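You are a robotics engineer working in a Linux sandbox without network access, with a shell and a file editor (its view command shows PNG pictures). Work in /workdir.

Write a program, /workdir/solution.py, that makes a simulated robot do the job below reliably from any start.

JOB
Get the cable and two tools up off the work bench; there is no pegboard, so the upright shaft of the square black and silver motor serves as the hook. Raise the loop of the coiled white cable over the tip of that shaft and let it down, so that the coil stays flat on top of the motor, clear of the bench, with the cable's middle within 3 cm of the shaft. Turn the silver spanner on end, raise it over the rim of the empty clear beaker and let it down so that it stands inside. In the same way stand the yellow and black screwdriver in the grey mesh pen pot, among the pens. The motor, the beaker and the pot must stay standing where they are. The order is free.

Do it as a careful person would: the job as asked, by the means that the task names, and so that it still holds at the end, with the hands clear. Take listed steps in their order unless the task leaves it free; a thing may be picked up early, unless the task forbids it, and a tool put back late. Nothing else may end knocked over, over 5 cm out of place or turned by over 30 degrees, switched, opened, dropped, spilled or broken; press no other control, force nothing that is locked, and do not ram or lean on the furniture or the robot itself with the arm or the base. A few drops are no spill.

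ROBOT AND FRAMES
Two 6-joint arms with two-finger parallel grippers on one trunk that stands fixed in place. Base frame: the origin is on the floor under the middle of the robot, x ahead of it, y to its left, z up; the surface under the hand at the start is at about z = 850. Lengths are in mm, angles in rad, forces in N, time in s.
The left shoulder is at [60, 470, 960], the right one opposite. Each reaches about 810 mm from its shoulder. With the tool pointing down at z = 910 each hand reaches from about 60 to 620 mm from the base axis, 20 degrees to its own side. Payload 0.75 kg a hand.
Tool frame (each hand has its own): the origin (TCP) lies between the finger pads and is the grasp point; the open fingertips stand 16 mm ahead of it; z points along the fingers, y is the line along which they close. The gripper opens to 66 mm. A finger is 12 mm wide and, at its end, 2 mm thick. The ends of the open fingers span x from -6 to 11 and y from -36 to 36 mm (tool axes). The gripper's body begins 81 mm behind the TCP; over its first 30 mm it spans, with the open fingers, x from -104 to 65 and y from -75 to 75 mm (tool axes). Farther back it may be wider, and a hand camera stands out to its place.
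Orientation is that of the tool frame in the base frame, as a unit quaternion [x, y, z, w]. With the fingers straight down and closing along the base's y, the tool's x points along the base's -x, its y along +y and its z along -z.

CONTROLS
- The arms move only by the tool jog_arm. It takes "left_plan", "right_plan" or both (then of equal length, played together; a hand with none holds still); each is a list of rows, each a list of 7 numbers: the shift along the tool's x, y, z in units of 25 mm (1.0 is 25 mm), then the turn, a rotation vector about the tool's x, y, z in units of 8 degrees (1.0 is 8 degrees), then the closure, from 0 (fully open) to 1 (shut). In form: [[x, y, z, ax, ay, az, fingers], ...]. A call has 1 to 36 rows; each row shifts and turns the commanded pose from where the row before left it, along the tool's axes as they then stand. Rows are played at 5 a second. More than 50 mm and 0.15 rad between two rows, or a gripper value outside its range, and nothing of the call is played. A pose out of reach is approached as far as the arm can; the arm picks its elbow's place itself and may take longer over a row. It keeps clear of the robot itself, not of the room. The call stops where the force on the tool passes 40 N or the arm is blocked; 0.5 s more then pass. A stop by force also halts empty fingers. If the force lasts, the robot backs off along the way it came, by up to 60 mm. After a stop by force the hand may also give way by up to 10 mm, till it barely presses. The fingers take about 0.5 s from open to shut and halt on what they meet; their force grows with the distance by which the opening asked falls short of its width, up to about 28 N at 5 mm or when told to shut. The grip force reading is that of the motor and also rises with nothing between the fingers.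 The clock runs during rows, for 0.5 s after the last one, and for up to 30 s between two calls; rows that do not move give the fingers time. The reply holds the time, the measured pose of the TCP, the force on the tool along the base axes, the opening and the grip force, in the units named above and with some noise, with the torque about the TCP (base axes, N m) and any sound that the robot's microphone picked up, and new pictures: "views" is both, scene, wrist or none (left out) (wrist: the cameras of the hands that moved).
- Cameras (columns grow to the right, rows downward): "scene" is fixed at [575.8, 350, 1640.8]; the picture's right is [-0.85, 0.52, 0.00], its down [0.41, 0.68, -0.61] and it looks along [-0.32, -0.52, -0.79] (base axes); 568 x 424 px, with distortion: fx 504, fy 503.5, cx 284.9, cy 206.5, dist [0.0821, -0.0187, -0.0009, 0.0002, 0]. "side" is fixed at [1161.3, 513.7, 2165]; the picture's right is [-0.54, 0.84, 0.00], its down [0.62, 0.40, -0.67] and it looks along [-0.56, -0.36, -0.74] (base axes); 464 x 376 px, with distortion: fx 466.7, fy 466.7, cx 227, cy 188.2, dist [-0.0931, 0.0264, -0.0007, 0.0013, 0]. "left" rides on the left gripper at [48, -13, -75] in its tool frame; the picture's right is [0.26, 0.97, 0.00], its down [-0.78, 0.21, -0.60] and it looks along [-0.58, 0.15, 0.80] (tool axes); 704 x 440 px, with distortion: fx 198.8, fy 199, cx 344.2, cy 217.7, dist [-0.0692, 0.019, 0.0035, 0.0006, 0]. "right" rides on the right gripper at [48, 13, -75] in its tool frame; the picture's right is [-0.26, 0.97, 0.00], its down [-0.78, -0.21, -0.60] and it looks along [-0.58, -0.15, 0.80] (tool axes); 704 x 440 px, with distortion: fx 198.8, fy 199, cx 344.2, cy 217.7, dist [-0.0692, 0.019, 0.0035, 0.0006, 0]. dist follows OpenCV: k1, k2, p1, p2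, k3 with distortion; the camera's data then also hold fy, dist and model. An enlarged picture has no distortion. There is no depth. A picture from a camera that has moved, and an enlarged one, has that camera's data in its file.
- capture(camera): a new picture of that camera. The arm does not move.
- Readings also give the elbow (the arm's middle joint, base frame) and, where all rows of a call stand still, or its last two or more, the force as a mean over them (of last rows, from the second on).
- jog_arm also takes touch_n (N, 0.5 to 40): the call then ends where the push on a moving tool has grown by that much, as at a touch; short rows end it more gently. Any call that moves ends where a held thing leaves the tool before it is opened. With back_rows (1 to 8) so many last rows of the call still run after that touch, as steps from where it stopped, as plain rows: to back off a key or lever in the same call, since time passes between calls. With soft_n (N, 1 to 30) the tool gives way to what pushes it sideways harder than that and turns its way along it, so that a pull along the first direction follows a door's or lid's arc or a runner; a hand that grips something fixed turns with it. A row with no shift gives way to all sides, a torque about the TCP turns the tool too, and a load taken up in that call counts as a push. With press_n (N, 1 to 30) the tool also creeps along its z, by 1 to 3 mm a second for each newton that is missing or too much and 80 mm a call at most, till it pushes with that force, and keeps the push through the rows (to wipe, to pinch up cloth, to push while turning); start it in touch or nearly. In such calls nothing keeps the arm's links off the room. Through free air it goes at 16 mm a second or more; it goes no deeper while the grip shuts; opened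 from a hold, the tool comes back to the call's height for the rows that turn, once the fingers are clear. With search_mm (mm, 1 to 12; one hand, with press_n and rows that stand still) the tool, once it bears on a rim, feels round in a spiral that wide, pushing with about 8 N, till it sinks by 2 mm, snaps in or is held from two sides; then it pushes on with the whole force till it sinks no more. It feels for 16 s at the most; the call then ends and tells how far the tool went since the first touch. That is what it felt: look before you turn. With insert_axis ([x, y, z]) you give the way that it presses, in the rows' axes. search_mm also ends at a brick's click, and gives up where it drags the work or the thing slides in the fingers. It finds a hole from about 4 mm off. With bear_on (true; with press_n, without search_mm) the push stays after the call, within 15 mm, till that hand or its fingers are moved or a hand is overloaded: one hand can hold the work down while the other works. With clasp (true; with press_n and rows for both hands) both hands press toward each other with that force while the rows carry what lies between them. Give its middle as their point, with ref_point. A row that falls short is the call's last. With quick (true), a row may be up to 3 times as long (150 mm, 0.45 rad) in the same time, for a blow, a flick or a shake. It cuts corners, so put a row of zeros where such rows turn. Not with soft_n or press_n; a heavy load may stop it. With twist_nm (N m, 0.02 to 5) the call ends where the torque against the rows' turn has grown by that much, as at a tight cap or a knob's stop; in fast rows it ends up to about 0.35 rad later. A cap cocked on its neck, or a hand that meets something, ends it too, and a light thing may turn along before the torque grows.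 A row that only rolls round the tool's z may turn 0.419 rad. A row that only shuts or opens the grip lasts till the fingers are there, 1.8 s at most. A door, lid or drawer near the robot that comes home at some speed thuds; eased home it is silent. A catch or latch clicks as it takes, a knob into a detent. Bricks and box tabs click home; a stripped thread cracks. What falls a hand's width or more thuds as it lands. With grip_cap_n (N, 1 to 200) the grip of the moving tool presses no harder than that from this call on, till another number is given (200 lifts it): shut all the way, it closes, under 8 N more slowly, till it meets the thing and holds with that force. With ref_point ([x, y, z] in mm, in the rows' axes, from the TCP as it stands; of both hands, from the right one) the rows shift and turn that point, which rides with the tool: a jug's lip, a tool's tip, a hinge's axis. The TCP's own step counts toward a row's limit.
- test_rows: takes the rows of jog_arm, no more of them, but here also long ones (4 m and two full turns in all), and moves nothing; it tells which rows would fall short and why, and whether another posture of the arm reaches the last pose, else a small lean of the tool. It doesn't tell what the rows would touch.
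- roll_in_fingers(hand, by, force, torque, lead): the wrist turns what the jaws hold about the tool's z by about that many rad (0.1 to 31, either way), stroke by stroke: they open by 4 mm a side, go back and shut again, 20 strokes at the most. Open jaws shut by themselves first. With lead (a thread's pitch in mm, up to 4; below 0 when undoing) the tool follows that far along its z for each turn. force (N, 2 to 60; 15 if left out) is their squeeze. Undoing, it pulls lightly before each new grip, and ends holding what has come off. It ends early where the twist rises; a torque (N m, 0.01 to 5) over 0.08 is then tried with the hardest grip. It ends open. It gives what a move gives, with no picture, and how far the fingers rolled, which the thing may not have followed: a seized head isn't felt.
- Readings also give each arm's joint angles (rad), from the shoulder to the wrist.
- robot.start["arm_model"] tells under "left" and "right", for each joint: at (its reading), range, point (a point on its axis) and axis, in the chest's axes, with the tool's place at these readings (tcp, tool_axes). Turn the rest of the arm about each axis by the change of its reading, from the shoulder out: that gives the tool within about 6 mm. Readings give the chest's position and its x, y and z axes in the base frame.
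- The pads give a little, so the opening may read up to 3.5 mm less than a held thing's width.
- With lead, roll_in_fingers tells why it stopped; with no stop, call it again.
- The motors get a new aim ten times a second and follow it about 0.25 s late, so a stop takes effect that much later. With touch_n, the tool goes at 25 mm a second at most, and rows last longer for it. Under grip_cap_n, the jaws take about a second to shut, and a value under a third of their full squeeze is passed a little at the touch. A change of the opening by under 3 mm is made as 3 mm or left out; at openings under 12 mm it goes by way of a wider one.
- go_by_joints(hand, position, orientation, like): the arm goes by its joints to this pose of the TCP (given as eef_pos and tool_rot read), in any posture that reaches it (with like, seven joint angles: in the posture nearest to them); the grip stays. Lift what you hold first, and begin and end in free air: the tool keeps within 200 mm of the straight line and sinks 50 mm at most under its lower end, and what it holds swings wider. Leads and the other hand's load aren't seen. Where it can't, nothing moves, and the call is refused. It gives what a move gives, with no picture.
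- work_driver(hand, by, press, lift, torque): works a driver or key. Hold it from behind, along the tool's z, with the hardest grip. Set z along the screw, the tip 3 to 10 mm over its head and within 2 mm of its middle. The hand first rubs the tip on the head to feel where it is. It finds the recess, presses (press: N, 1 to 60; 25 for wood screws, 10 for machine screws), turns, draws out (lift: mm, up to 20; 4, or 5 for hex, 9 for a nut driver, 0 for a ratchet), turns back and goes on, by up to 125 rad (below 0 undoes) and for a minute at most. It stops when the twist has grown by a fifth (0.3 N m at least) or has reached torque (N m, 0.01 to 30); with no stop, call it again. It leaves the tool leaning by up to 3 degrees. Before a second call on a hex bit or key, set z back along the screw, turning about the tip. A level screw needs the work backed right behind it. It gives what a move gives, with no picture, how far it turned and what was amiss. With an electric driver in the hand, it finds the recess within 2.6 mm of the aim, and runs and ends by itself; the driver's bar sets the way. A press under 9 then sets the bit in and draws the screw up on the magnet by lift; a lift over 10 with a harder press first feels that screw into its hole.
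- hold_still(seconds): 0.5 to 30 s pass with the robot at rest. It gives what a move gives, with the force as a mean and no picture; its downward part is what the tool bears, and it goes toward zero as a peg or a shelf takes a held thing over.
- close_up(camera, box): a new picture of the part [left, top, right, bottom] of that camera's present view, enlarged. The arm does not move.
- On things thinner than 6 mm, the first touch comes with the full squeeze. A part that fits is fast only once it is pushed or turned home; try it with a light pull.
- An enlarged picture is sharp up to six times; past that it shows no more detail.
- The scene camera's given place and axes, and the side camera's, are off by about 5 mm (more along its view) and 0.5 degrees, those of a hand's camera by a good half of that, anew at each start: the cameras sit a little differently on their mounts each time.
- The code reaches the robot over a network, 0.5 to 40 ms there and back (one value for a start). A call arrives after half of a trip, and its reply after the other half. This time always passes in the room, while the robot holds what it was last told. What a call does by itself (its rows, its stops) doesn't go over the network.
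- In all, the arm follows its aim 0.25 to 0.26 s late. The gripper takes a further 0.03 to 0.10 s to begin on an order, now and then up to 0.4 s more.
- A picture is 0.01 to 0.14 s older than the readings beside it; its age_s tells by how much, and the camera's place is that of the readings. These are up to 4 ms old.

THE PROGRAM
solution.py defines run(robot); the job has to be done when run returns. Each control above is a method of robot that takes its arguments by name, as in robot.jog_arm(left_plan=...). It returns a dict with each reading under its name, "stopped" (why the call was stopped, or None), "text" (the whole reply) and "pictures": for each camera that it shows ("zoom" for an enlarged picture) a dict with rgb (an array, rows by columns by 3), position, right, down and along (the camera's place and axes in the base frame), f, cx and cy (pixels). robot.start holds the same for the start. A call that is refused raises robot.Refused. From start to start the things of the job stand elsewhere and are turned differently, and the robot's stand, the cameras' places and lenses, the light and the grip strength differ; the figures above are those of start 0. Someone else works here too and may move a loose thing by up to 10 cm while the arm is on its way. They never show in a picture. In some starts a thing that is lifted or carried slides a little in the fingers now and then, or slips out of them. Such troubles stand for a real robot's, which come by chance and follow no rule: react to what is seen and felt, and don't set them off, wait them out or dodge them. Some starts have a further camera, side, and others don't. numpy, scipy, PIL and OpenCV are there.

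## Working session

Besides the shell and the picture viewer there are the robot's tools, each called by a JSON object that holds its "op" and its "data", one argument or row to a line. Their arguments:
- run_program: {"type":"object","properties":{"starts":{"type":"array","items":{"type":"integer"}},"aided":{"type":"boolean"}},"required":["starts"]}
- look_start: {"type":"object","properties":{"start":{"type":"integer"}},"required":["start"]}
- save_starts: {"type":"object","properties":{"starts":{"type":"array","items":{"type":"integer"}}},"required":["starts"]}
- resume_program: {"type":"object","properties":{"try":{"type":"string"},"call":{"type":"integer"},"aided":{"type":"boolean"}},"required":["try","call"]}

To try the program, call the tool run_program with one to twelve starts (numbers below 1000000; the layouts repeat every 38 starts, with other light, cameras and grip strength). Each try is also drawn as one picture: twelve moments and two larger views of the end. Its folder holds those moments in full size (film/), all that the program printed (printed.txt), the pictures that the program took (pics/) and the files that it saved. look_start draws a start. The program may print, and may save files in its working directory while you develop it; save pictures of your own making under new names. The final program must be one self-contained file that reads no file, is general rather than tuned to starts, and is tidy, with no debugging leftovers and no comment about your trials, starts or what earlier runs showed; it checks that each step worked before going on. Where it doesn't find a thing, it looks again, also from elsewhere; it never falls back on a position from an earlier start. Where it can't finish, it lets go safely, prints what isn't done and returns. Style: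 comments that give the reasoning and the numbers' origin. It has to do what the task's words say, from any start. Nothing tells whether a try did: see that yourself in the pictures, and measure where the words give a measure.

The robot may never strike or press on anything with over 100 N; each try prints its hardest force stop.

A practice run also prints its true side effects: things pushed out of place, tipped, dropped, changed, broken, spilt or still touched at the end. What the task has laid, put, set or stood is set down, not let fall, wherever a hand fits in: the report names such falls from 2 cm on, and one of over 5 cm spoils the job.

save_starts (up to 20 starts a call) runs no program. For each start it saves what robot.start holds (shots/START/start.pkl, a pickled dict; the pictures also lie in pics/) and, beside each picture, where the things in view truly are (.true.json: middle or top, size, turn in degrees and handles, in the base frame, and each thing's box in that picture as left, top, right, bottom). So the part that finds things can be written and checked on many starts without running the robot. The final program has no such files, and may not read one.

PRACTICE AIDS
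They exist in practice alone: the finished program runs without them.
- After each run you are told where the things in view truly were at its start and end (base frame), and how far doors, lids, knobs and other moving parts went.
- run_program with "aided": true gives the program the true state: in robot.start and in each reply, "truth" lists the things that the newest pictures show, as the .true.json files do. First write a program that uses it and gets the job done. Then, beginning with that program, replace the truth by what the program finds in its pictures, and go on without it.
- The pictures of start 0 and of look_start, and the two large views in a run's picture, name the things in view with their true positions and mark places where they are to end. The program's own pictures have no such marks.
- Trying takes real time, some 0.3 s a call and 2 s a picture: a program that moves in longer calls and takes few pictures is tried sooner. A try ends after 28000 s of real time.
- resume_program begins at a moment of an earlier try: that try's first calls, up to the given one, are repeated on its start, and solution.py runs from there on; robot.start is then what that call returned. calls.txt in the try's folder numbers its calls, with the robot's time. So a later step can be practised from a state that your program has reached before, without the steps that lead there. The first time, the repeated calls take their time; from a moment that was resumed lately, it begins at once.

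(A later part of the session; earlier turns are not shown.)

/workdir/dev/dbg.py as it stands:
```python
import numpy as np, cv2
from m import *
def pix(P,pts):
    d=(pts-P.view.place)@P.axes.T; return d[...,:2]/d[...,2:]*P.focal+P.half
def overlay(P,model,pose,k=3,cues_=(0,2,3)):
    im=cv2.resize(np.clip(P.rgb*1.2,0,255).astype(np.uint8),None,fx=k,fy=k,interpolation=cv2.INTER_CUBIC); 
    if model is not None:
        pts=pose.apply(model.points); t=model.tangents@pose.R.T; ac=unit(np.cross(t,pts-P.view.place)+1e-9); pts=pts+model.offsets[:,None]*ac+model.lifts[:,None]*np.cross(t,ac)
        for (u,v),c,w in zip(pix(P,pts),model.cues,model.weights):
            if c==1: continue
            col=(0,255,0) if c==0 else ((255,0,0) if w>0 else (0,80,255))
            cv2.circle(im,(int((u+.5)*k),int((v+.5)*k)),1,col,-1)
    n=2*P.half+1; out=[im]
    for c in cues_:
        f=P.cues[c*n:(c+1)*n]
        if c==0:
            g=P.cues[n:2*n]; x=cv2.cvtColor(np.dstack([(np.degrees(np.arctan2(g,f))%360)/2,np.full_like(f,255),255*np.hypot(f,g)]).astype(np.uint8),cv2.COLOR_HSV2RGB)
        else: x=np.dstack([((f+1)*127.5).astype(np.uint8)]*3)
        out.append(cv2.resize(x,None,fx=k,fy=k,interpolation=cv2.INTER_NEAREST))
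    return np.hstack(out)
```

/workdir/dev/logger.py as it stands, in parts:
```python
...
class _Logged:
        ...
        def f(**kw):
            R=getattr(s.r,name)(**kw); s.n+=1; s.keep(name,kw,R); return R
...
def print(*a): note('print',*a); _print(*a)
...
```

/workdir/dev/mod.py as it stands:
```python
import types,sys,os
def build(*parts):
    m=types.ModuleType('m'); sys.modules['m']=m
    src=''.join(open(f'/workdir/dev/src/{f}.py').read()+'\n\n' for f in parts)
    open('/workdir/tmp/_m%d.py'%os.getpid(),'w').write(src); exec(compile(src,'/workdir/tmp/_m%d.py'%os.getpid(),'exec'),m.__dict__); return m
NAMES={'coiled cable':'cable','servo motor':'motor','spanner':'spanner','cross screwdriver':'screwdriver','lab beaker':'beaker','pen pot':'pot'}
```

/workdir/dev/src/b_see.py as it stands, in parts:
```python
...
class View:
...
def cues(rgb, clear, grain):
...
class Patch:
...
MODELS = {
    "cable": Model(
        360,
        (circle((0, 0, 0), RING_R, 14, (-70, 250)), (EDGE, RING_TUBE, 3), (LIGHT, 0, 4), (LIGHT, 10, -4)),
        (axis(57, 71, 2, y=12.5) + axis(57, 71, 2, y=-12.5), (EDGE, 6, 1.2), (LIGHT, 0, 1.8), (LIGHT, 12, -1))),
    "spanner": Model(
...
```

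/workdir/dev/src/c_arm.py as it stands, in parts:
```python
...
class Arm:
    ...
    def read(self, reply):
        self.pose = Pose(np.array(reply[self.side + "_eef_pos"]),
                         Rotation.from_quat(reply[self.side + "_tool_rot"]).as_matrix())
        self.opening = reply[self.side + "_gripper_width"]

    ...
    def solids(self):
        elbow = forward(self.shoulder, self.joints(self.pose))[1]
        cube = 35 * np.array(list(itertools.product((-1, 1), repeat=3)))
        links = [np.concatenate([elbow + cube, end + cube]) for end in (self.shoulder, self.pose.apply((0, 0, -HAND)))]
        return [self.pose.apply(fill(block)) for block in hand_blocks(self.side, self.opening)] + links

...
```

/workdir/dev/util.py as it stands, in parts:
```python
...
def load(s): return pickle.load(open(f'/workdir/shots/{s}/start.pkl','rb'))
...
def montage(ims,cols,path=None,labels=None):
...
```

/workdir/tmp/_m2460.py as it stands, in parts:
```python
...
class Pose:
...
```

{"op": "run_program", "data": {
  "starts": [1,2],
  "aided": true
}}

```text
start 1: the program ran to its end; ended at 596 s after 204 calls; force stops 0; side effects: none; picture: runs/006_start1/film.png
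truly, at the start (base frame, mm): coiled cable middle [264.0, -195.0, 857.0], turned -90.0 degrees; servo motor middle [450.0, -93.0, 897.0], turned -174.0 degrees; spanner middle [312.0, -408.0, 854.0], turned 135.0 degrees; cross screwdriver middle [282.0, 143.0, 865.0], turned -74.0 degrees; pen pot top [422.0, 82.0, 854.0], turned -92.0 degrees; ballpoint pen middle [397.0, 68.0, 924.0], turned -91.0 degrees; ballpoint pen middle [446.0, 67.0, 924.0], turned -92.0 degrees; ballpoint pen middle [423.0, 110.0, 924.0], turned -92.0 degrees; pen pot middle [422.0, 82.0, 899.0], turned -92.0 degrees; lab beaker middle [436.0, -424.0, 897.0], turned 96.0 degrees; turntable switch middle [522.0, -230.0, 905.0], turned to -25.0 degrees (shut -25.0, open 25.0); speed dial middle [528.0, -380.0, 910.0], turned to -50.0 degrees (shut -50.0, open 50.0); wooden ball middle [552.0, 39.0, 879.0], turned -90.0 degrees; blue ball middle [552.0, 115.0, 882.0], turned -90.0 degrees; red ball middle [552.0, 191.0, 884.0], turned -90.0 degrees; touch meter switch middle [533.0, -522.0, 910.0], turned to 25.0 degrees (shut -25.0, open 25.0)
truly, at the end (base frame, mm): coiled cable middle [245.0, -203.0, 857.0], turned -83.0 degrees; servo motor middle [450.0, -93.0, 897.0], turned -174.0 degrees; spanner middle [312.0, -408.0, 854.0], turned 135.0 degrees; beaker top [436.0, -422.0, 854.0], turned 96.0 degrees; cross screwdriver middle [282.0, 143.0, 865.0], turned -74.0 degrees; pen pot top [422.0, 82.0, 854.0], turned -92.0 degrees; ballpoint pen middle [423.0, 110.0, 924.0], turned -92.0 degrees; ballpoint pen middle [397.0, 68.0, 924.0], turned -91.0 degrees; lab beaker middle [436.0, -424.0, 897.0], turned 96.0 degrees; pen pot middle [422.0, 82.0, 899.0], turned -92.0 degrees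; ballpoint pen middle [446.0, 67.0, 924.0], turned -92.0 degrees; turntable switch middle [522.0, -230.0, 905.0], turned to -25.0 degrees (shut -25.0, open 25.0); speed dial middle [528.0, -380.0, 910.0], turned to -50.0 degrees (shut -50.0, open 50.0); bead jar middle [290.0, 630.0, 901.0], turned -90.0 degrees; hex key middle [360.0, -560.0, 853.0], turned -90.0 degrees; bench scale tare button middle [514.0, 395.0, 869.0], slid to -0.0 (shut 0.0, open 2.0)
truly, parts that move: turntable switch turns from -25 (shut) to 25 (open) degrees: -25 at the start, -25 to -25 on the way, -25 at the end; speed dial turns from -50 (shut) to 50 (open) degrees: -50 at the start, -50 to -50 on the way, -50 at the end; touch meter switch turns from -25 (shut) to 25 (open) degrees: 25 at the start, 25 to 25 on the way, 25 at the end; turntable platter turns from 0 (shut) to 360 (open) degrees: 0 at the start, 0 to 0 on the way, 0 at the end; reset button slides from 0 (shut) to 4 (open) mm: -0 at the start, -0 to -0 on the way, -0 at the end; bench scale tare button slides from 0 (shut) to 2 (open) mm: -0 at the start, -0 to -0 on the way, -0 at the end; roll timer switch turns from -25 (shut) to 25 (open) degrees: -25 at the start, -25 to -25 on the way, -25 at the end; zero button slides from 0 (shut) to 4 (open) mm: -0 at the start, -0 to -0 on the way, -0 at the end
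Setback: the right arm was stopped in row 9 (right hand): the held thing left the tool; the commanded pose is now the measured one.
Setback: the fingers met something before the bench.
Setback: the fingers met something before the bench.
Setback: the fingers met something before the bench.
Setback: the fingers met something before the bench.
Setback: the fingers met something before the bench.
Setback: the fingers met something before the bench.
Setback: the fingers met something before the bench.
Setback: the fingers met something before the bench.
Setback: the fingers met something before the bench.
Setback: the fingers met something before the bench.
Setback: the fingers met something before the bench.
Not done: the cable is not at the motor.
Not done: the spanner is not at the beaker.
Not done: the screwdriver is not at the pot.

start 2: the program ran to its end; ended at 459 s after 210 calls; force stops 0; side effects: none; picture: runs/006_start2/film.png
truly, at the start (base frame, mm): coiled cable middle [386.0, 88.0, 857.0], turned -90.0 degrees; servo motor middle [410.0, -33.0, 897.0], turned -134.0 degrees; spanner middle [363.0, -218.0, 854.0], turned 79.0 degrees; beaker top [534.0, -168.0, 854.0], turned -95.0 degrees; cross screwdriver middle [348.0, 276.0, 865.0], turned -131.0 degrees; pen pot top [494.0, 149.0, 854.0], turned 110.0 degrees; ballpoint pen middle [466.0, 154.0, 924.0], turned 110.0 degrees; ballpoint pen middle [504.0, 123.0, 924.0], turned 110.0 degrees; ballpoint pen middle [512.0, 171.0, 924.0], turned 110.0 degrees; lab beaker middle [534.0, -166.0, 897.0], turned -95.0 degrees; pen pot middle [494.0, 149.0, 899.0], turned 110.0 degrees; turntable switch middle [572.0, -230.0, 905.0], turned to -25.0 degrees (shut -25.0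, open 25.0); blue ball middle [602.0, 212.0, 882.0], turned -90.0 degrees; wooden ball middle [602.0, 136.0, 879.0], turned -90.0 degrees; red ball middle [602.0, 288.0, 884.0], turned -90.0 degrees; speed dial middle [578.0, -380.0, 910.0], turned to -50.0 degrees (shut -50.0, open 50.0)
truly, at the end (base frame, mm): coiled cable middle [407.0, -46.0, 927.0], turned -91.0 degrees; servo motor middle [410.0, -33.0, 897.0], turned -134.0 degrees; spanner middle [552.0, -163.0, 929.0], turned -167.0 degrees; beaker top [534.0, -168.0, 854.0], turned -95.0 degrees; cross screwdriver middle [348.0, 276.0, 865.0], turned -131.0 degrees; pen pot top [494.0, 149.0, 854.0], turned 110.0 degrees; ballpoint pen middle [466.0, 154.0, 924.0], turned 110.0 degrees; hex key middle [410.0, -463.0, 853.0], turned -90.0 degrees; jar lid middle [340.0, 630.0, 949.0], turned -90.0 degrees; ballpoint pen middle [512.0, 171.0, 924.0], turned 110.0 degrees; ballpoint pen middle [504.0, 123.0, 924.0], turned 110.0 degrees; pen pot middle [494.0, 149.0, 899.0], turned 110.0 degrees; bead jar middle [340.0, 630.0, 901.0], turned -90.0 degrees; lab beaker middle [534.0, -166.0, 897.0], turned -95.0 degrees; turntable switch middle [572.0, -230.0, 905.0], turned to -25.0 degrees (shut -25.0, open 25.0)
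truly, parts that move: turntable switch turns from -25 (shut) to 25 (open) degrees: -25 at the start, -25 to -25 on the way, -25 at the end; speed dial turns from -50 (shut) to 50 (open) degrees: -50 at the start, -50 to -50 on the way, -50 at the end; reset button slides from 0 (shut) to 4 (open) mm: -0 at the start, -0 to -0 on the way, -0 at the end; roll timer switch turns from -25 (shut) to 25 (open) degrees: -25 at the start, -25 to -25 on the way, -25 at the end; grey bench drawer slides from 0 (shut) to 330 (open) mm: 0 at the start, 0 to 0 on the way, 0 at the end; bench scale tare button slides from 0 (shut) to 2 (open) mm: -0 at the start, -0 to -0 on the way, -0 at the end; turntable platter turns from 0 (shut) to 360 (open) degrees: 0 at the start, 0 to 0 on the way, 0 at the end; touch meter switch turns from -25 (shut) to 25 (open) degrees: 25 at the start, 25 to 25 on the way, 25 at the end
Setback: the fingers met something before the bench.
Setback: the right arm was stopped in row 11 (right hand): the held thing left the tool; the commanded pose is now the measured one.
Setback: the fingers met something before the bench.
Setback: the fingers met something before the bench.
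Setback: the fingers met something before the bench.
Setback: the fingers met something before the bench.
The cable is in its place at the motor.
The spanner is in its place at the beaker.
Not done: the screwdriver is not at the pot.
```

```bash
cd /workdir/dev; cat > lg.py <<'E'
import pickle, numpy as np, cv2, sys
from util import *
from mod import NAMES
np.set_printoptions(suppress=True,precision=1,linewidth=220)
def loadlog(run):
    L=pickle.load(open(f'/workdir/runs/{run}/log.pkl','rb'))
    for e in L:
        if 'R' not in e: continue
        for c,p in e['R']['pictures'].items():
            p['rgb']=cv2.imdecode(p['rgb'],cv2.IMREAD_COLOR)
            for k in('position','right','down','along'): p[k]=np.array(p[k],float)
    return L
def fm(w):
    if isinstance(w,dict):
        R=w['R']; x=R[:,0]
        return '<%s az%d el%d>'%(' '.join('%.0f'%v for v in w['p']),np.degrees(np.arctan2(x[1],x[0])),np.degrees(np.arcsin(np.clip(x[2],-1,1))))
    if isinstance(w,list): return '['+' '.join(fm(x) for x in w)+']'
    if isinstance(w,(float,np.floating)): return '%.2f'%w
    return str(w)
def dump(run,a=0,b=10**6,locate=False,calls=True):
    n=0; T={}
    for e in loadlog(run):
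        n=e.get('n',n)
        if 'R' in e:
            for t in e['R'].get('truth',[]):
                if t['name'] in NAMES and 'centre' in t: T[NAMES[t['name']]]=t
        if not a<=n<=b: continue
        if e['name']=='note':
            w=e['words']
            if w[0]=='locate' and not locate: continue
            t=T.get(w[1]) if isinstance(w[1],str) else None
            print('     #',' '.join(fm(x) for x in w),'' if t is None else ' TRUE %s %d'%(np.array(t['centre']).round().astype(int),t['yaw']))
        elif not calls: continue
        elif e['name']=='jog_arm':
            s='left' if 'left_plan' in e['kw'] else 'right'; P=np.array(e['kw'][s+'_plan']); R=e['R']
            print(n,'t%.0f'%R['time'],s[0],len(P),'P' if 'press_n' in e['kw'] else '','d%.0f'%np.linalg.norm(P[:,:3].sum(0)*25),'c%.2f'%P[-1,6],np.array(R[s+'_eef_pos']),'w',R[s+'_gripper_width'],'F',np.array(R[s+'_contact_force']),(R['stopped'] or '')[:70])
        else: print(n,e['name'],*e['kw'].values())
if __name__=='__main__':
    a=sys.argv[2:]; dump(sys.argv[1],*map(int,a[:2]),locate='l' in a,calls='q' not in a)
E
python lg.py 006_start2 0 110
```

```text
0 start
1 t17 l 10  d177 c0.00 [ 191.7  297.  1129.5] w 66.0 F [ 8.7 -9.   8.5] 
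2 t18 l 1  d3 c0.00 [ 189.3  299.9 1130.3] w 66.0 F [ 8.6 -8.8  8.5] 
3 t20 r 10  d221 c0.00 [ 192.  -297.7 1130. ] w 66.0 F [7.5 7.8 7.4] 
4 t21 r 1  d3 c0.00 [ 189.9 -300.1 1129.6] w 66.0 F [6.7 7.  6.4] 
5 capture scene
6 capture side
7 t40 r 16  d340 c0.48 [ 279.3   23.9 1026.1] w 34.1 F [ -2.3 -10.1  -0.1] 
8 t41 r 1  d7 c0.48 [ 280.    30.4 1020.6] w 34.1 F [ -5.5 -16.8  -3.5] 
9 capture scene
10 capture side
11 capture right
     # lookout cable True <381 114 856 az-90 el0> [[0.98 <381 106 856 az-91 el0>] [0.91 <376 104 856 az-86 el0>] [0.77 <386 105 856 az-98 el0>]]  TRUE [386  88 857] -90
12 t58 r 6  d126 c0.48 [354.9 129.8 986.8] w 34.1 F [-11.3 -29.3  -7.6] 
13 t59 r 1  d5 c0.48 [358.  126.5 977.8] w 34.1 F [ 6.4 21.7  6.4] 
14 t59 r 1  d9 c0.48 [357.3 123.6 972.7] w 34.1 F [ 3.7 10.9 -3.2] 
15 t60 r 2  d14 c0.48 [358.6 122.9 984. ] w 34.1 F [ 9.3 23.1 -0.3] 
16 t62 r 6  d67 c0.48 [356.6 123.8 923. ] w 34.1 F [10.9 27.9 -0.6] 
17 capture right
     # hover cable 0.46 1.00 <381 106 856 az-91 el0> <363 131 854 az-98 el0>  TRUE [339 133 857] -94
18 t64 r 4  d47 c0.48 [341.2 153.3 911.9] w 34.1 F [ -9.2 -32.1  -3.1] 
19 t64 r 2  d21 c0.48 [341.7 152.8 891.2] w 34.1 F [ -7.2 -26.6   0.5] 
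20 t67 r 11 P d0 c0.48 [342.6 155.8 882.1] w 33.8 F [ 0.2 -0.9  7.3] 
21 t68 r 1  d3 c0.48 [341.6 154.5 882.4] w 34.3 F [ -3.5 -14.1   3.4] 
22 t70 r 8 P d0 c0.48 [341.6 154.9 882.4] w 33.6 F [2.3 7.4 7.7] 
     # down cable 16.98 <341 153 865 az-148 el-38> <342 155 882 az-148 el-38>  TRUE [339 133 857] -94
     # print Setback: the fingers met something before the bench. 
23 t71 r 4  d38 c0.48 [339.5 151.  905. ] w 34.1 F [ -8.7 -28.8  -2.4] 
24 t77 r 25  d475 c0.48 [ 188.3 -297.4 1133.1] w 34.1 F [6.5 9.2 7.7] 
25 t78 r 1  d4 c0.48 [ 189.3 -300.2 1130.6] w 34.1 F [5.2 8.6 7. ] 
26 capture scene
27 capture side
28 t96 r 10  d205 c0.36 [ 336.4 -204.3 1028.6] w 42.0 F [-10.9  -9.3  -5.2] 
29 t96 r 1  d6 c0.36 [ 340.9 -199.9 1025.8] w 42.0 F [-9.  -8.7 -3.3] 
30 capture scene
31 capture side
32 capture right
     # lookout spanner True <341 -201 854 az-101 el0> [[0.74 <352 -208 854 az-98 el0>] [0.66 <353 -204 854 az-97 el0>] [0.47 <351 -220 854 az83 el0>]]  TRUE [ 363 -218  854] 79
33 t112 r 3  d54 c0.36 [ 358.4 -168.1  986.3] w 42.0 F [-10.   -9.8  -2.8] 
34 t114 r 6  d70 c0.36 [ 361.7 -163.9  921.1] w 42.0 F [2.7 1.6 6.4] 
35 t115 r 1  d7 c0.36 [ 359.1 -166.6  915.6] w 42.0 F [ 1.5 -0.2  4.5] 
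36 capture right
     # hover spanner 0.36 0.68 <352 -208 854 az-98 el0> <361 -211 848 az-97 el0>  TRUE [ 363 -218  854] 79
37 t116 r 3  d32 c0.36 [ 365.1 -168.1  885.2] w 42.0 F [2.  2.7 5.9] 
38 t117 r 1  d3 c0.36 [ 367.  -170.1  884.2] w 42.0 F [2.6 3.  5.7] 
39 t119 r 10 P d0 c0.36 [ 366.9 -170.5  876. ] w 42.0 F [1.7 3.9 6.5] 
40 t121 r 8 P d0 c0.36 [ 367.3 -170.1  869. ] w 42.0 F [1.6 3.7 5.7] 
41 t123 r 5 P d0 c0.36 [ 367.3 -170.1  868.9] w 41.8 F [1.5 2.4 8.8] 
     # down spanner 8.90 <367 -170 860 az-97 el0> <367 -170 869 az-97 el0>  TRUE [ 363 -218  854] 79
42 t125 r 6 P d0 c1.00 [ 367.2 -170.   868.6] w 16.1 F [0.9 1.1 7.7] 
     # shut spanner 16.10 <367 -170 869 az-97 el0>  TRUE [ 361 -218  854] 80
43 t129 r 11  d130 c1.00 [ 365.5 -174.1  979.4] w 0.0 F [-2.8 -2.3 -0.9] stopped in row 11 (right hand): the held thing left the tool; the comm
     # print Setback: the right arm was stopped in row 11 (right hand): the held thing left the tool; the commanded pose is now the measured one. 
44 t130 r 3  d31 c1.00 [ 365.1 -174.6 1002.3] w 0.0 F [-4.7 -4.2 -7.6] 
45 t132 r 11  d246 c1.00 [ 191.  -296.2 1138.6] w 0.0 F [7.  7.4 8.5] 
46 t133 r 1  d9 c1.00 [ 188.5 -301.1 1130.7] w 0.0 F [ 5.3 10.2  8.8] 
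47 capture scene
48 capture side
49 t150 l 19  d189 c0.06 [ 346.1  301.1 1028.5] w 61.9 F [-11.5   5.9  -4.7] 
50 t150 l 1  d7 c0.06 [ 351.2  299.1 1025.6] w 61.9 F [-12.8   7.3  -4.4] 
51 capture scene
52 capture side
53 capture left
     # lookout screwdriver True <352 298 865 az-126 el0> [[0.86 <355 275 865 az-133 el0>] [0.83 <361 280 865 az-133 el0>] [0.83 <356 273 865 az-133 el0>]]  TRUE [348 276 865] -131
54 t163 l 4  d71 c0.06 [402.2 322.  986.4] w 61.9 F [-13.3   5.4  -3.2] 
55 t164 l 1  d5 c0.06 [405.4 327.  986.4] w 61.9 F [-9.6  2.8 -1.2] 
56 t166 l 6  d70 c0.06 [409.5 325.2 920.5] w 61.9 F [ 2.3 -1.4  6.4] 
57 t166 l 1  d7 c0.06 [404.5 327.3 914.7] w 61.9 F [ 3.1 -0.2  5.7] 
58 capture left
     # hover screwdriver 0.55 0.46 <355 275 865 az-133 el0> <352 281 856 az-134 el0>  TRUE [348 276 865] -131
59 t168 l 3  d33 c0.06 [402.  331.3 883.7] w 61.9 F [ 2.  -1.7  6.5] 
60 t170 l 11 P d0 c0.06 [402.  331.8 873.8] w 61.9 F [ 3.1 -2.   7.2] 
61 t172 l 8 P d0 c0.06 [402.6 331.5 867.4] w 61.9 F [ 3.2 -0.5  5.7] 
62 t174 l 6 P d0 c0.06 [403.2 331.4 866.4] w 61.7 F [ 1.7 -1.   6.5] 
     # down screwdriver 9.40 <402 332 857 az-134 el0> <403 331 866 az-134 el0>  TRUE [348 276 865] -131
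     # print Setback: the fingers met something before the bench. 
63 t177 l 12  d144 c0.06 [398.6 333.9 993.7] w 61.9 F [-0.3 -0.6 -9.3] 
64 t181 l 18  d255 c0.06 [ 192.4  295.9 1140.4] w 61.9 F [ 8.2 -8.9  8.1] 
65 t182 l 1  d11 c0.06 [ 189.   301.1 1130.9] w 61.9 F [ 6.4 -9.6 10.3] 
66 capture scene
67 capture side
68 t201 r 17  d371 c0.48 [ 312.7   38.9 1023.1] w 34.1 F [ -9.2 -17.5  -4.4] 
69 t201 r 1  d7 c0.48 [ 310.5   45.  1023.7] w 34.1 F [ -8.8 -16.7  -3.5] 
70 capture scene
71 capture side
72 capture right
     # lookout cable True <336 148 856 az-93 el0> [[0.89 <339 166 856 az-92 el0>] [0.83 <338 168 856 az-92 el0>] [0.75 <335 166 856 az-89 el0>]]  TRUE [338 131 857] -93
73 t216 r 6  d125 c0.48 [310.7 167.9 986.9] w 34.1 F [-12.2 -30.3  -7. ] 
74 t216 r 1  d4 c0.48 [309.1 167.  971.6] w 34.1 F [11.2 25.6  5.7] 
75 t218 r 2  d15 c0.48 [307.2 165.4 977. ] w 34.1 F [ 7.  13.8 -2.9] 
76 t218 r 1  d10 c0.48 [306.8 165.8 984.7] w 34.1 F [13.7 32.5  4.3] 
77 t220 r 6  d68 c0.48 [306.6 164.8 926.6] w 34.1 F [ 7.7 20.   1.6] 
78 t221 r 1  d10 c0.48 [307.5 163.9 925.5] w 34.1 F [ -9.  -17.7  -5.4] 
79 t221 r 1  d9 c0.48 [308.8 164.6 925.7] w 34.1 F [-3.9 -8.9  1.3] 
80 t222 r 1  d9 c0.48 [309.1 164.  919.8] w 34.1 F [-10.8 -22.   -1.4] 
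81 capture right
     # hover cable 0.82 0.83 <339 166 856 az-92 el0> <349 154 859 az-93 el0>  TRUE [338 131 857] -93
82 t224 r 3  d28 c0.48 [318.3 156.7 897.8] w 34.1 F [2.2 7.1 4.8] 
83 t226 r 11 P d0 c0.48 [318.8 156.7 884.6] w 34.1 F [2.7 5.2 5.6] 
84 t228 r 7 P d0 c0.48 [319.4 157.5 876.5] w 34.1 F [ 4.7 10.3 10.8] 
85 t230 r 5 P d0 c0.48 [319.4 157.4 876.5] w 34.1 F [2.3 5.3 6.4] 
     # down cable 6.58 <318 154 870 az-103 el-38> <319 157 876 az-103 el-38>  TRUE [338 131 857] -93
86 t232 r 6 P d0 c1.00 [320.  158.6 876.7] w 12.2 F [-0.6  1.1  6.5] 
     # shut cable 12.20 <320 159 877 az-103 el-38>  TRUE [348 137 858] -82
87 t235 r 11  d130 c1.00 [319.4 154.9 976.8] w 12.2 F [ -5.4 -13.   -9. ] 
88 t239 r 17  d190 c1.00 [390.3 -13.7 991.9] w 12.2 F [12.5 14.8  1.2] 
89 t240 r 1  d8 c1.00 [392.1 -17.6 987.6] w 12.2 F [ 9.9 14.   2.1] 
90 close_up scene [181, 136, 400, 346]
91 close_up side [98, 147, 279, 321]
     # sight cable 1.15 1.94 2 <422 -24 976 az-105 el0> <431 -24 982 az-92 el-5> <424 -33 850 az46 el0>  TRUE [416 -44 970] -93
92 t242 r 2  d14 c1.00 [386.5 -20.2 980.1] w 12.2 F [ 9.1 10.8  0.1] 
93 t243 r 1  d5 c1.00 [382.3 -20.7 976.7] w 12.2 F [ 9.3 11.5  0.6] 
94 t246 r 12 P d0 c1.00 [380.2 -21.4 964.2] w 12.2 F [4.2 4.3 6.1] 
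95 t249 r 12 P d0 c1.00 [380.3 -20.8 954.1] w 12.2 F [2.5 3.4 6.2] 
96 t251 r 10 P d0 c1.00 [380.3 -20.6 947.9] w 12.2 F [2.1 2.7 6.6] 
97 t254 r 8 P d0 c1.00 [380.2 -20.7 943.6] w 12.2 F [1.1 3.5 7.2] 
     # lowered cable 14.11 <382 -20 929 az-109 el-34> <380 -21 944 az-108 el-35>  TRUE [406 -46 932] -91
98 close_up scene [181, 137, 400, 348]
99 close_up side [98, 148, 279, 320]
     # sight cable 1.41 1.89 2 <411 -18 926 az-90 el0> <410 -17 926 az-90 el3> <414 -22 850 az45 el0>  TRUE [406 -46 932] -91
100 t256 r 3  d0 c0.70 [380.9 -20.9 943.6] w 20.4 F [1.3 0.2 0.5] 
101 t258 r 7  d40 c0.70 [378.6 -22.5 957.6] w 20.4 F [  0.   -0.6 -10.2] 
102 t260 r 8  d90 c0.70 [ 380.1  -19.7 1047. ] w 20.4 F [-0.6 -0.7 -9.6] 
103 t264 r 16  d337 c0.70 [ 190.8 -300.1 1149.1] w 20.4 F [7.2 8.3 8.1] 
104 t264 r 2  d19 c0.70 [ 187.9 -303.  1132.5] w 20.4 F [4.5 4.5 9.7] 
105 t265 r 1  d4 c0.70 [ 188.8 -301.5 1131.4] w 20.4 F [1.4 0.6 7.8] 
106 close_up scene [199, 147, 384, 318]
     # in place cable scene 0.70 True <405 -18 926 az-89 el0> [407.8 -21.2 850. ]  TRUE [407 -46 927] -91
107 capture scene
108 capture side
109 t284 r 12  d271 c0.36 [ 414.1 -193.3 1023.1] w 42.2 F [-13.2  -9.4  -4.8] 
110 capture scene
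```

View /workdir/runs/006_start2/film.png

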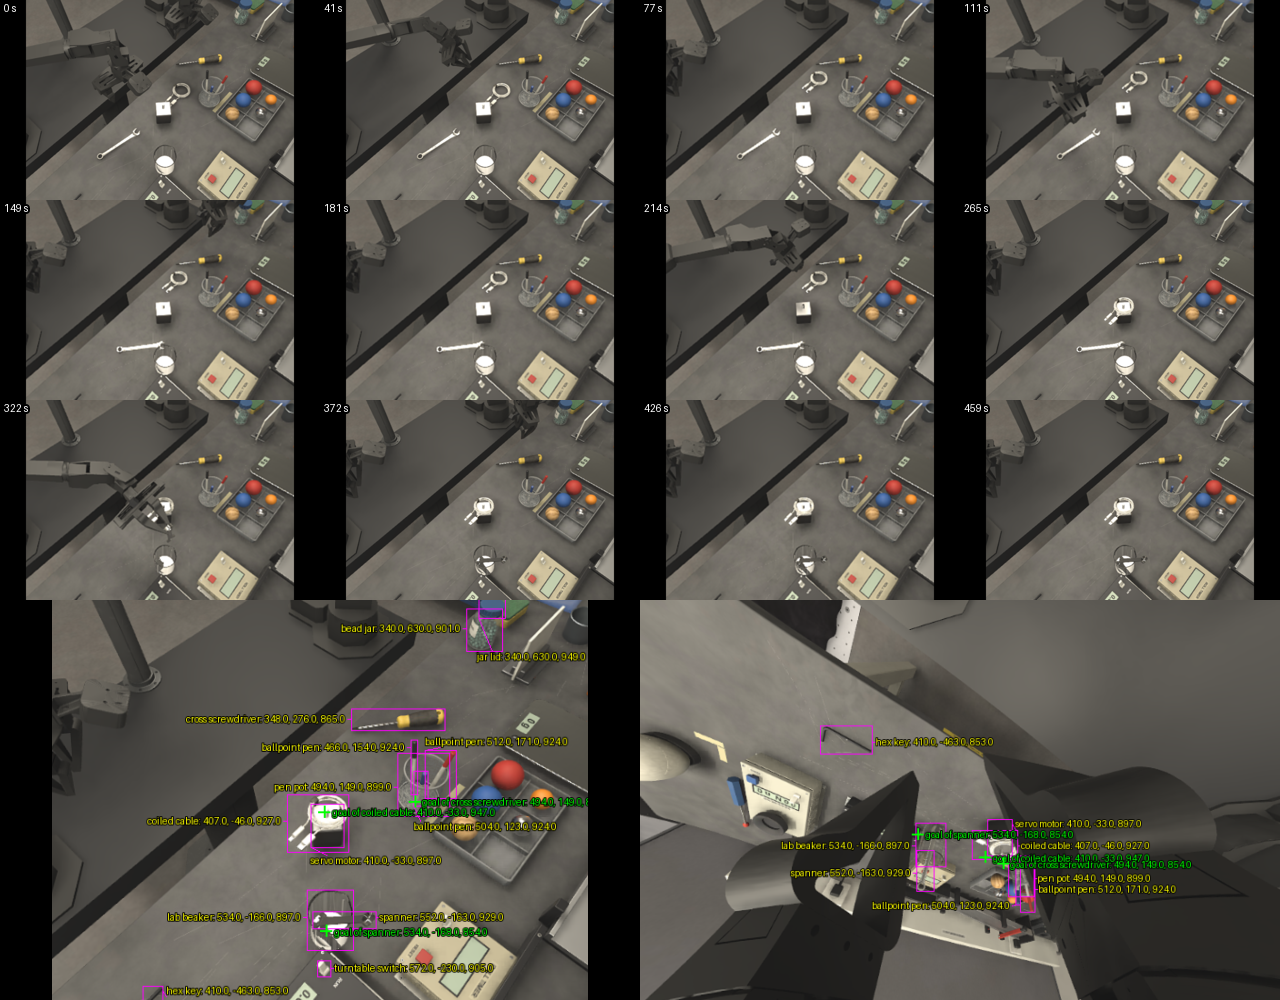

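```bash
cd /workdir/dev; python lg.py 006_start2 110 170 | cut -c1-200; python lg.py 006_start1 0 45 | cut -c1-200;  python lg.py 006_start1 45 999 q | grep -v print | cut -c1-150
```

```text
110 capture scene
111 capture side
112 capture right
     # lookout spanner True <437 -173 854 az-133 el0> [[0.55 <426 -170 854 az-130 el0>] [0.43 <409 -183 854 az47 el0>] [0.40 <434 -156 854 az-128 el0>]]  TRUE [ 432 -176  854] 48
113 t299 r 2  d40 c0.36 [ 406.6 -195.4  993.6] w 42.2 F [2.  0.3 4.8] 
114 t300 r 1  d10 c0.36 [ 399.5 -200.9  982.6] w 42.2 F [4.1 3.4 4.6] 
115 t301 r 6  d67 c0.36 [ 401.1 -198.9  918.1] w 42.2 F [3.  0.9 6.1] 
116 capture right
     # hover spanner 0.43 1.00 <426 -170 854 az-130 el0> <428 -174 848 az-131 el0>  TRUE [ 432 -176  854] 48
117 t302 r 3  d33 c0.36 [ 401.8 -202.7  885.3] w 42.2 F [2.4 3.4 5.9] 
118 t305 r 10 P d0 c0.36 [ 401.9 -203.3  876.4] w 42.2 F [3.9 3.1 6.6] 
119 t307 r 8 P d0 c0.36 [ 402.1 -203.1  870.1] w 42.2 F [0.5 0.8 5.2] 
120 t309 r 6 P d0 c0.36 [ 402.5 -202.9  868.8] w 42.2 F [4.3 4.1 8.3] 
     # down spanner 8.80 <403 -204 860 az-131 el0> <402 -203 869 az-131 el0>  TRUE [ 432 -176  854] 48
121 t312 r 6 P d0 c1.00 [ 401.6 -203.   868. ] w 12.0 F [1.3 1.9 6.8] 
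     # shut spanner 12.00 <402 -203 868 az-131 el0>  TRUE [ 431 -175  854] 47
122 t314 r 11  d130 c1.00 [ 399.8 -206.3  978. ] w 12.0 F [-0.6  0.  -9.9] 
123 t322 r 36  d229 c1.00 [ 535.9 -184.6 1140.1] w 12.0 F [2.1 2.5 5.9] 
124 t324 r 7  d21 c1.00 [ 538.5 -166.4 1130.4] w 12.0 F [1.8 1.2 4.3] 
125 t325 r 2  d22 c1.00 [ 537.5 -162.9 1109.3] w 12.0 F [1.6 1.8 4.4] 
126 close_up scene [168, 218, 418, 424]
127 close_up side [11, 111, 191, 317]
     # sight spanner 0.52 1.62 2 <541 -163 1069 az2 el78> <545 -145 1084 az-22 el80> <533 -163 850 az0 el0>  TRUE [ 543 -147 1076] 171
128 t326 r 2  d22 c1.00 [ 537.2 -173.6 1078.5] w 12.0 F [ 9.7 11.8 -1.2] 
129 t327 r 2  d17 c1.00 [ 535.3 -178.2 1088.7] w 12.0 F [ 8.7  9.5 -3.2] 
130 close_up scene [169, 220, 419, 424]
131 close_up side [11, 115, 191, 317]
     # sight spanner 0.61 1.58 2 <540 -177 1063 az1 el77> <537 -170 1062 az12 el75> <531 -179 850 az0 el0>  TRUE [ 539 -166 1054] -164
132 t329 r 2  d12 c1.00 [ 537.8 -188.4 1095. ] w 12.0 F [11.7 13.1 -1.6] 
133 t332 r 12 P d0 c1.00 [ 535.1 -190.9 1084.7] w 12.0 F [2.5 4.3 4.3] 
134 t332 r 1  d4 c1.00 [ 535.8 -190.5 1081.5] w 12.0 F [-11.6  -9.9  -2.3] 
135 t333 r 1  d5 c1.00 [ 538.  -188.  1083.1] w 12.0 F [ -9.9 -11.   -2.6] 
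136 t336 r 12 P d0 c1.00 [ 539.8 -185.6 1062.6] w 12.0 F [2.4 1.7 6. ] 
137 t337 r 1  d3 c1.00 [ 538.3 -187.2 1057.2] w 12.0 F [4.6 4.7 2.3] 
138 t340 r 12 P d0 c1.00 [ 538.1 -186.9 1036. ] w 12.0 F [1.4 0.5 4.5] 
139 t342 r 12 P d0 c1.00 [ 537.8 -187.  1008.3] w 12.0 F [3.1 2.3 4.3] 
140 t345 r 12 P d0 c1.00 [ 538.3 -186.7  982. ] w 12.0 F [3.  2.1 4.8] 
141 t348 r 8 P d0 c1.00 [ 538.8 -186.1  975. ] w 12.0 F [ 0.8 -0.3  8.2] 
142 t349 r 6 P d0 c1.00 [ 538.8 -186.1  975. ] w 12.0 F [1.  1.5 8.4] 
     # lowered spanner 9.91 <538 -188 965 az5 el75> <539 -186 975 az6 el76>  TRUE [ 543 -166  940] 179
143 close_up scene [168, 220, 419, 424]
144 close_up side [11, 147, 191, 317]
     # sight spanner 0.99 2.00 2 <544 -185 938 az0 el78> <567 -190 938 az-28 el80> <533 -186 850 az0 el0>  TRUE [ 543 -166  940] 179
145 t351 r 3  d0 c0.39 [ 538.6 -187.4  970.8] w 40.1 F [ 0.9 -1.2  4.1] 
146 t353 r 7  d44 c0.39 [ 501.3 -187.3  974.2] w 40.1 F [11.  10.6 -5.9] 
147 t355 r 8  d90 c0.39 [ 499.5 -188.8 1059.2] w 40.1 F [-0.5 -0.2 -8.5] 
148 t361 r 27  d364 c0.39 [ 190.1 -299.1 1140.8] w 40.1 F [ 0.5  0.8 -9.2] 
149 t362 r 1  d11 c0.39 [ 189.4 -299.8 1134.9] w 40.1 F [4.6 8.6 9.8] 
150 close_up scene [199, 147, 384, 318]
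     # in place cable scene 0.70 True <405 -18 926 az-89 el0> [407.8 -21.2 850. ]  TRUE [407 -46 927] -91
151 close_up scene [187, 209, 404, 424]
     # in place spanner scene 0.78 True <536 -156 934 az-51 el71> [ 534.8 -161.2  850. ]  TRUE [ 552 -163  929] -167
152 capture scene
153 capture side
154 t371 l 20  d172 c0.06 [ 328.1  278.7 1030.7] w 61.9 F [-2.9  0.3  4.9] 
155 t372 l 1  d6 c0.06 [ 328.4  278.3 1023.3] w 61.9 F [-11.2   8.4  -6.2] 
156 capture scene
157 capture side
158 capture left
     # lookout screwdriver True <330 278 865 az-126 el0> [[0.94 <354 273 865 az-133 el0>] [0.88 <360 279 865 az-133 el0>] [0.60 <363 287 865 az-130 el0>]]  TRUE [348 276 865] -131
159 t378 l 5  d95 c0.06 [400.9 321.9 986.4] w 61.9 F [-14.2   5.9  -3.6] 
160 t378 l 1  d3 c0.06 [404.5 323.9 986.3] w 61.9 F [-10.7   3.3  -2. ] 
161 t380 l 6  d70 c0.06 [407.7 323.1 920.2] w 61.9 F [ 2.8 -1.3  6.5] 
162 t381 l 1  d6 c0.06 [404.2 324.5 915.7] w 61.9 F [ 1.9 -0.6  6.8] 
163 capture left
     # hover screwdriver 0.55 0.46 <354 273 865 az-133 el0> <351 282 854 az-131 el0>  TRUE [348 276 865] -131
164 t382 l 4  d37 c0.06 [397.9 332.6 880.1] w 61.9 F [ 2.5 -0.6  7.1] 
165 t385 l 10 P d0 c0.06 [398.2 333.1 872.1] w 61.9 F [ 2.9 -0.6  6.7] 
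166 t387 l 8 P d0 c0.06 [399.  333.1 866.6] w 61.2 F [ 5.1 -2.2 13.4] 
     # down screwdriver 11.10 <398 335 856 az-131 el0> <399 333 867 az-131 el0>  TRUE [348 276 865] -131
     # print Setback: the fingers met something before the bench. 
167 t390 l 12  d143 c0.06 [394.1 335.7 990.8] w 61.9 F [  0.3  -0.1 -10.2] 
168 t394 l 18  d253 c0.06 [ 192.6  297.4 1140.6] w 61.9 F [ 8.7 -8.1  9.7] 
169 t395 l 1  d11 c0.06 [ 189.1  300.7 1131. ] w 61.9 F [ 5.2 -9.8 10. ] 
170 close_up scene [199, 147, 384, 318]
     # in place cable scene 0.70 True <405 -18 926 az-90 el0> [407.8 -21.2 850. ]  TRUE [407 -46 927] -91
0 start
1 t18 l 15  d294 c0.00 [ 189.7  299.9 1131.6] w 66.0 F [ 5.1 -8.3  8.2] 
2 t21 r 10  d166 c0.00 [ 192.1 -298.2 1129.4] w 66.0 F [6.  8.  6.9] 
3 t22 r 1  d3 c0.00 [ 190.  -299.8 1128.8] w 66.0 F [5.3 9.  6.1] 
4 capture scene
5 capture side
6 t40 r 8  d171 c0.48 [ 250.9 -183.6 1029. ] w 34.0 F [ -5.8 -10.9  -4.2] 
7 t41 r 1  d7 c0.48 [ 254.  -179.  1025.4] w 34.0 F [ -6.1 -10.7  -3.4] 
8 capture scene
9 capture side
10 capture right
     # lookout cable True <254 -179 856 az-87 el0> [[0.93 <272 -176 856 az-86 el0>] [0.84 <269 -176 856 az-84 el0>] [0.77 <279 -174 856 az-93 el0>]]  TRUE [ 264 -195  857] -90
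11 t59 r 2  d44 c0.48 [ 249.7 -159.8  990. ] w 34.0 F [1.4 1.3 4.7] 
12 t60 r 1  d6 c0.48 [ 244.7 -160.2  983.9] w 34.0 F [2.7 1.5 5. ] 
13 t61 r 6  d68 c0.48 [ 244.5 -160.1  917.4] w 34.0 F [0.5 0.1 6.5] 
14 capture right
     # hover cable 0.85 0.89 <272 -176 856 az-86 el0> <267 -173 863 az-86 el0>  TRUE [ 264 -195  857] -90
15 t62 r 2  d20 c0.48 [ 242.2 -160.1  897.9] w 34.0 F [1.9 0.7 6.2] 
16 t65 r 10 P d0 c0.48 [ 242.5 -159.4  890.9] w 34.0 F [ 1.1 -0.2  5. ] 
17 t67 r 8 P d0 c0.48 [ 242.4 -159.2  884.7] w 34.0 F [0.7 1.1 6.2] 
18 t69 r 6 P d0 c0.48 [ 242.5 -159.3  880.3] w 34.0 F [-0.5  0.6  5.8] 
     # down cable 7.55 <241 -159 873 az-116 el0> <242 -159 880 az-116 el0>  TRUE [ 264 -195  857] -90
19 t71 r 6 P d0 c1.00 [ 242.4 -159.3  878.2] w 9.1 F [0.6 1.  5.4] 
     # shut cable 9.10 <242 -159 878 az-116 el0>  TRUE [ 266 -201  857] -84
20 t74 r 11  d130 c1.00 [ 240.5 -162.1  974.6] w 0.0 F [-0.5 -2.4 -0.8] stopped in row 9 (right hand): the held thing left the tool; the comma
     # print Setback: the right arm was stopped in row 9 (right hand): the held thing left the tool; the commanded pose is now the measured one. 
21 t75 r 3  d35 c1.00 [ 240.6 -162.9 1000.6] w 0.0 F [-0.2  1.6 -7.3] 
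22 t77 r 9  d196 c1.00 [ 192.1 -296.9 1138.4] w 0.0 F [5.  8.6 7.2] 
23 t78 r 1  d9 c1.00 [ 189.6 -301.7 1130.4] w 0.0 F [6.7 6.6 7.8] 
24 capture scene
25 capture side
26 t98 r 15  d155 c0.36 [ 294.  -385.5 1029.7] w 41.6 F [-0.2  1.6  6.1] 
27 capture scene
28 capture side
29 capture right
     # lookout spanner True <317 -407 854 az-46 el0> [[0.72 <323 -415 854 az-43 el0>] [0.59 <315 -407 854 az-40 el0>] [0.55 <319 -422 854 az-35 el0>]]  TRUE [ 312 -408  854] 135
30 t114 r 2  d43 c0.36 [ 292.2 -385.8  987.9] w 41.6 F [0.  0.1 6. ] 
31 t116 r 6  d71 c0.36 [ 292.9 -382.7  916.1] w 41.6 F [ 0.3 -1.6  6.9] 
32 t117 r 1  d3 c0.36 [ 291.  -384.3  914.5] w 41.6 F [4.1 2.7 3.3] 
33 capture right
     # hover spanner 0.51 0.78 <323 -415 854 az-43 el0> <314 -404 850 az-42 el0>  TRUE [ 312 -408  854] 135
34 t118 r 3  d30 c0.36 [ 283.8 -375.2  890.5] w 41.6 F [ 0.8 -0.4  7.8] 
35 t121 r 11 P d0 c0.36 [ 283.7 -374.5  885.3] w 41.6 F [ 0.7 -0.6  6.9] 
     # down spanner 22.42 <282 -375 863 az-42 el9> <284 -374 885 az-42 el10>  TRUE [ 312 -408  854] 135
     # print Setback: the fingers met something before the bench. 
36 t124 r 11  d125 c0.36 [ 280.2 -376.5  999.9] w 41.6 F [ 2.6  1.4 -7.9] 
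37 t128 r 16  d164 c0.36 [ 193.4 -299.  1133.2] w 41.6 F [ 1.5  0.1 -7.4] 
38 t128 r 1  d5 c0.36 [ 190.2 -299.7 1133.4] w 41.6 F [6.4 6.7 8.6] 
39 capture scene
40 capture side
41 t144 l 9  d201 c0.06 [ 253.6  148.5 1027.5] w 62.0 F [-5.8 12.2 -4.7] 
42 t144 l 1  d6 c0.06 [ 256.6  141.5 1025.9] w 62.0 F [-6.  11.8 -4.6] 
43 capture scene
44 capture side
45 capture left
     # lookout screwdriver True <284 152 865 az-73 el0> [[0.78 <261 151 865 az-71 el0>] [0.77 <258 158 865 az-70 el0>] [0.51 <255 169 865 az-71 el0>]]  TRUE [282 143 865] -74
     # lookout screwdriver True <284 152 865 az-73 el0> [[0.78 <261 151 865 az-71 el0>] [0.77 <258 158 865 az-70 el0>] [0.51 <255 169 865 az-71 el0>]]
     # hover screwdriver 0.87 1.00 <261 151 865 az-71 el0> <276 155 855 az-69 el0>  TRUE [282 143 865] -74
     # down screwdriver 13.96 <251 219 862 az110 el0> <251 217 876 az109 el0>  TRUE [282 143 865] -74
     # lookout cable True <235 -176 856 az-81 el0> [[0.92 <251 -182 856 az-79 el0>] [0.83 <256 -182 856 az-86 el0>] [0.78 <252 -178 856 az-81 el0>]]  
     # hover cable 0.90 0.94 <251 -182 856 az-79 el0> <244 -181 864 az-79 el0>  TRUE [ 245 -203  857] -83
     # down cable 12.54 <220 -163 875 az-129 el-11> <219 -164 888 az-129 el-11>  TRUE [ 245 -203  857] -83
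     # lookout spanner True <315 -408 854 az-46 el0> [[0.72 <323 -416 854 az-43 el0>] [0.58 <315 -407 854 az-41 el0>] [0.56 <318 -422 854 az-36 el0>]]
     # hover spanner 0.53 0.86 <323 -416 854 az-43 el0> <313 -402 847 az-42 el0>  TRUE [ 312 -408  854] 135
     # down spanner 19.52 <281 -373 860 az-42 el9> <280 -372 879 az-41 el10>  TRUE [ 312 -408  854] 135
     # lookout screwdriver True <282 155 865 az-73 el0> [[0.82 <261 152 865 az-71 el0>] [0.77 <259 159 865 az-70 el0>] [0.73 <264 146 865 az-70 el0>]]
     # hover screwdriver 0.86 1.00 <261 152 865 az-71 el0> <276 154 855 az-69 el0>  TRUE [282 143 865] -74
     # down screwdriver 17.66 <251 219 862 az110 el0> <252 220 879 az110 el0>  TRUE [282 143 865] -74
     # lookout cable True <236 -176 856 az-81 el0> [[0.92 <251 -182 856 az-79 el0>] [0.80 <257 -181 856 az-86 el0>] [0.75 <247 -183 856 az-75 el0>]]  
     # hover cable 0.91 0.94 <251 -182 856 az-79 el0> <244 -182 864 az-79 el0>  TRUE [ 245 -203  857] -83
     # down cable 11.74 <220 -163 875 az-129 el-12> <220 -164 887 az-129 el-11>  TRUE [ 245 -203  857] -83
     # lookout spanner True <315 -408 854 az-46 el0> [[0.72 <323 -416 854 az-43 el0>] [0.59 <315 -407 854 az-41 el0>] [0.56 <318 -422 854 az-35 el0>]]
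     # hover spanner 0.55 0.86 <323 -416 854 az-43 el0> <313 -403 849 az-42 el0>  TRUE [ 312 -408  854] 135
     # down spanner 19.72 <281 -374 861 az-42 el9> <280 -375 881 az-42 el10>  TRUE [ 312 -408  854] 135
     # lookout screwdriver True <282 154 865 az-73 el0> [[0.80 <262 152 865 az-71 el0>] [0.71 <264 146 865 az-71 el0>] [0.53 <256 170 865 az-71 el0>]]
     # hover screwdriver 0.89 1.00 <262 152 865 az-71 el0> <277 154 854 az-70 el0>  TRUE [282 143 865] -74
     # down screwdriver 14.01 <252 219 861 az109 el0> <252 217 875 az109 el0>  TRUE [282 143 865] -74
     # lookout cable True <237 -176 856 az-81 el0> [[0.93 <251 -183 856 az-79 el0>] [0.82 <248 -183 856 az-76 el0>] [0.77 <258 -181 856 az-86 el0>]]  
     # hover cable 0.91 0.94 <251 -183 856 az-79 el0> <244 -180 865 az-79 el0>  TRUE [ 245 -203  857] -83
     # down cable 13.09 <220 -162 876 az-129 el-11> <219 -162 889 az-129 el-11>  TRUE [ 245 -203  857] -83
     # lookout spanner True <315 -406 854 az-46 el0> [[0.72 <323 -415 854 az-43 el0>] [0.59 <315 -406 854 az-41 el0>] [0.55 <319 -422 854 az-35 el0>]]
     # hover spanner 0.54 0.86 <323 -415 854 az-43 el0> <310 -402 851 az-42 el0>  TRUE [ 312 -408  854] 135
     # down spanner 22.47 <278 -373 864 az-42 el9> <278 -372 886 az-42 el9>  TRUE [ 312 -408  854] 135
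     # lookout screwdriver True <280 155 865 az-73 el0> [[0.82 <261 152 865 az-71 el0>] [0.82 <261 152 865 az-71 el0>] [0.52 <254 169 865 az-70 el0>]]
     # hover screwdriver 0.84 1.00 <261 152 865 az-71 el0> <279 154 853 az-71 el0>  TRUE [282 143 865] -74
     # down screwdriver 17.91 <256 219 859 az108 el0> <256 219 877 az108 el0>  TRUE [282 143 865] -74
```

```bash
cd /workdir/dev; cat > hov.py <<'E'
import os; os.environ['OPENBLAS_NUM_THREADS']='1'
from lg import *
from mod import *
build('a_geom','b_see','c_arm','d_plan','e_job'); from m import *
from dbg import *
import types
def P_(w): return Pose(w['p'],w['R'])
def wrist_cases(run,kinds=('hover','lookout')):
    L=loadlog(run); S=L[0]['R']; arms={s:Arm(types.SimpleNamespace(start=S),s) for s in('left','right')}; last=None; T={}
    for i,e in enumerate(L):
        if 'R' in e:
            if 'left_eef_pos' in e['R']:
                for a in arms.values(): a.read(e['R'])
            for t in e['R'].get('truth',[]):
                if t['name'] in NAMES and 'centre' in t: T[NAMES[t['name']]]=t
            if e['name']=='capture' and e['kw']['camera'] in arms: last=e
        elif e['words'][0] in kinds:
            a=arms[last['kw']['camera']]; w=e['words']
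            yield dict(run=run,n=last['n'],kind=w[0],name=w[1],w=w,pic=last['R']['pictures'][a.side],hid=a.solids()[:4],tool=a.pose,true=T.get(w[1]),opening=a.opening,side=a.side)
if __name__=='__main__':
    ims=[];lab=[]
    for run in sys.argv[1:]:
        cnt={}
        for c in wrist_cases(run,('hover',)):
            cnt[c['name']]=cnt.get(c['name'],0)+1
            if cnt[c['name']]>2: continue
            w=c['w']; g,f=P_(w[4]),P_(w[5]); V=View(c['pic'],c['hid']); P=Patch(V,g.p,125)
            im=overlay(P,MODELS[c['name']],f,2,()); n=2*P.half+1
            m=cv2.resize((np.abs(P.cues[2*n:3*n])==0).astype(np.uint8),None,fx=2,fy=2)>0; im[m]=im[m]//2+np.array([0,0,70],np.uint8)
            ims.append(im); lab.append('%s %d %.2f/%.2f z%.0f'%(run,c['n'],w[2],w[3],f.p[2]))
    montage(ims,4,'../tmp/a.png',lab)
E
python hov.py 006_start1 006_start2
```

```text
(no output)
```

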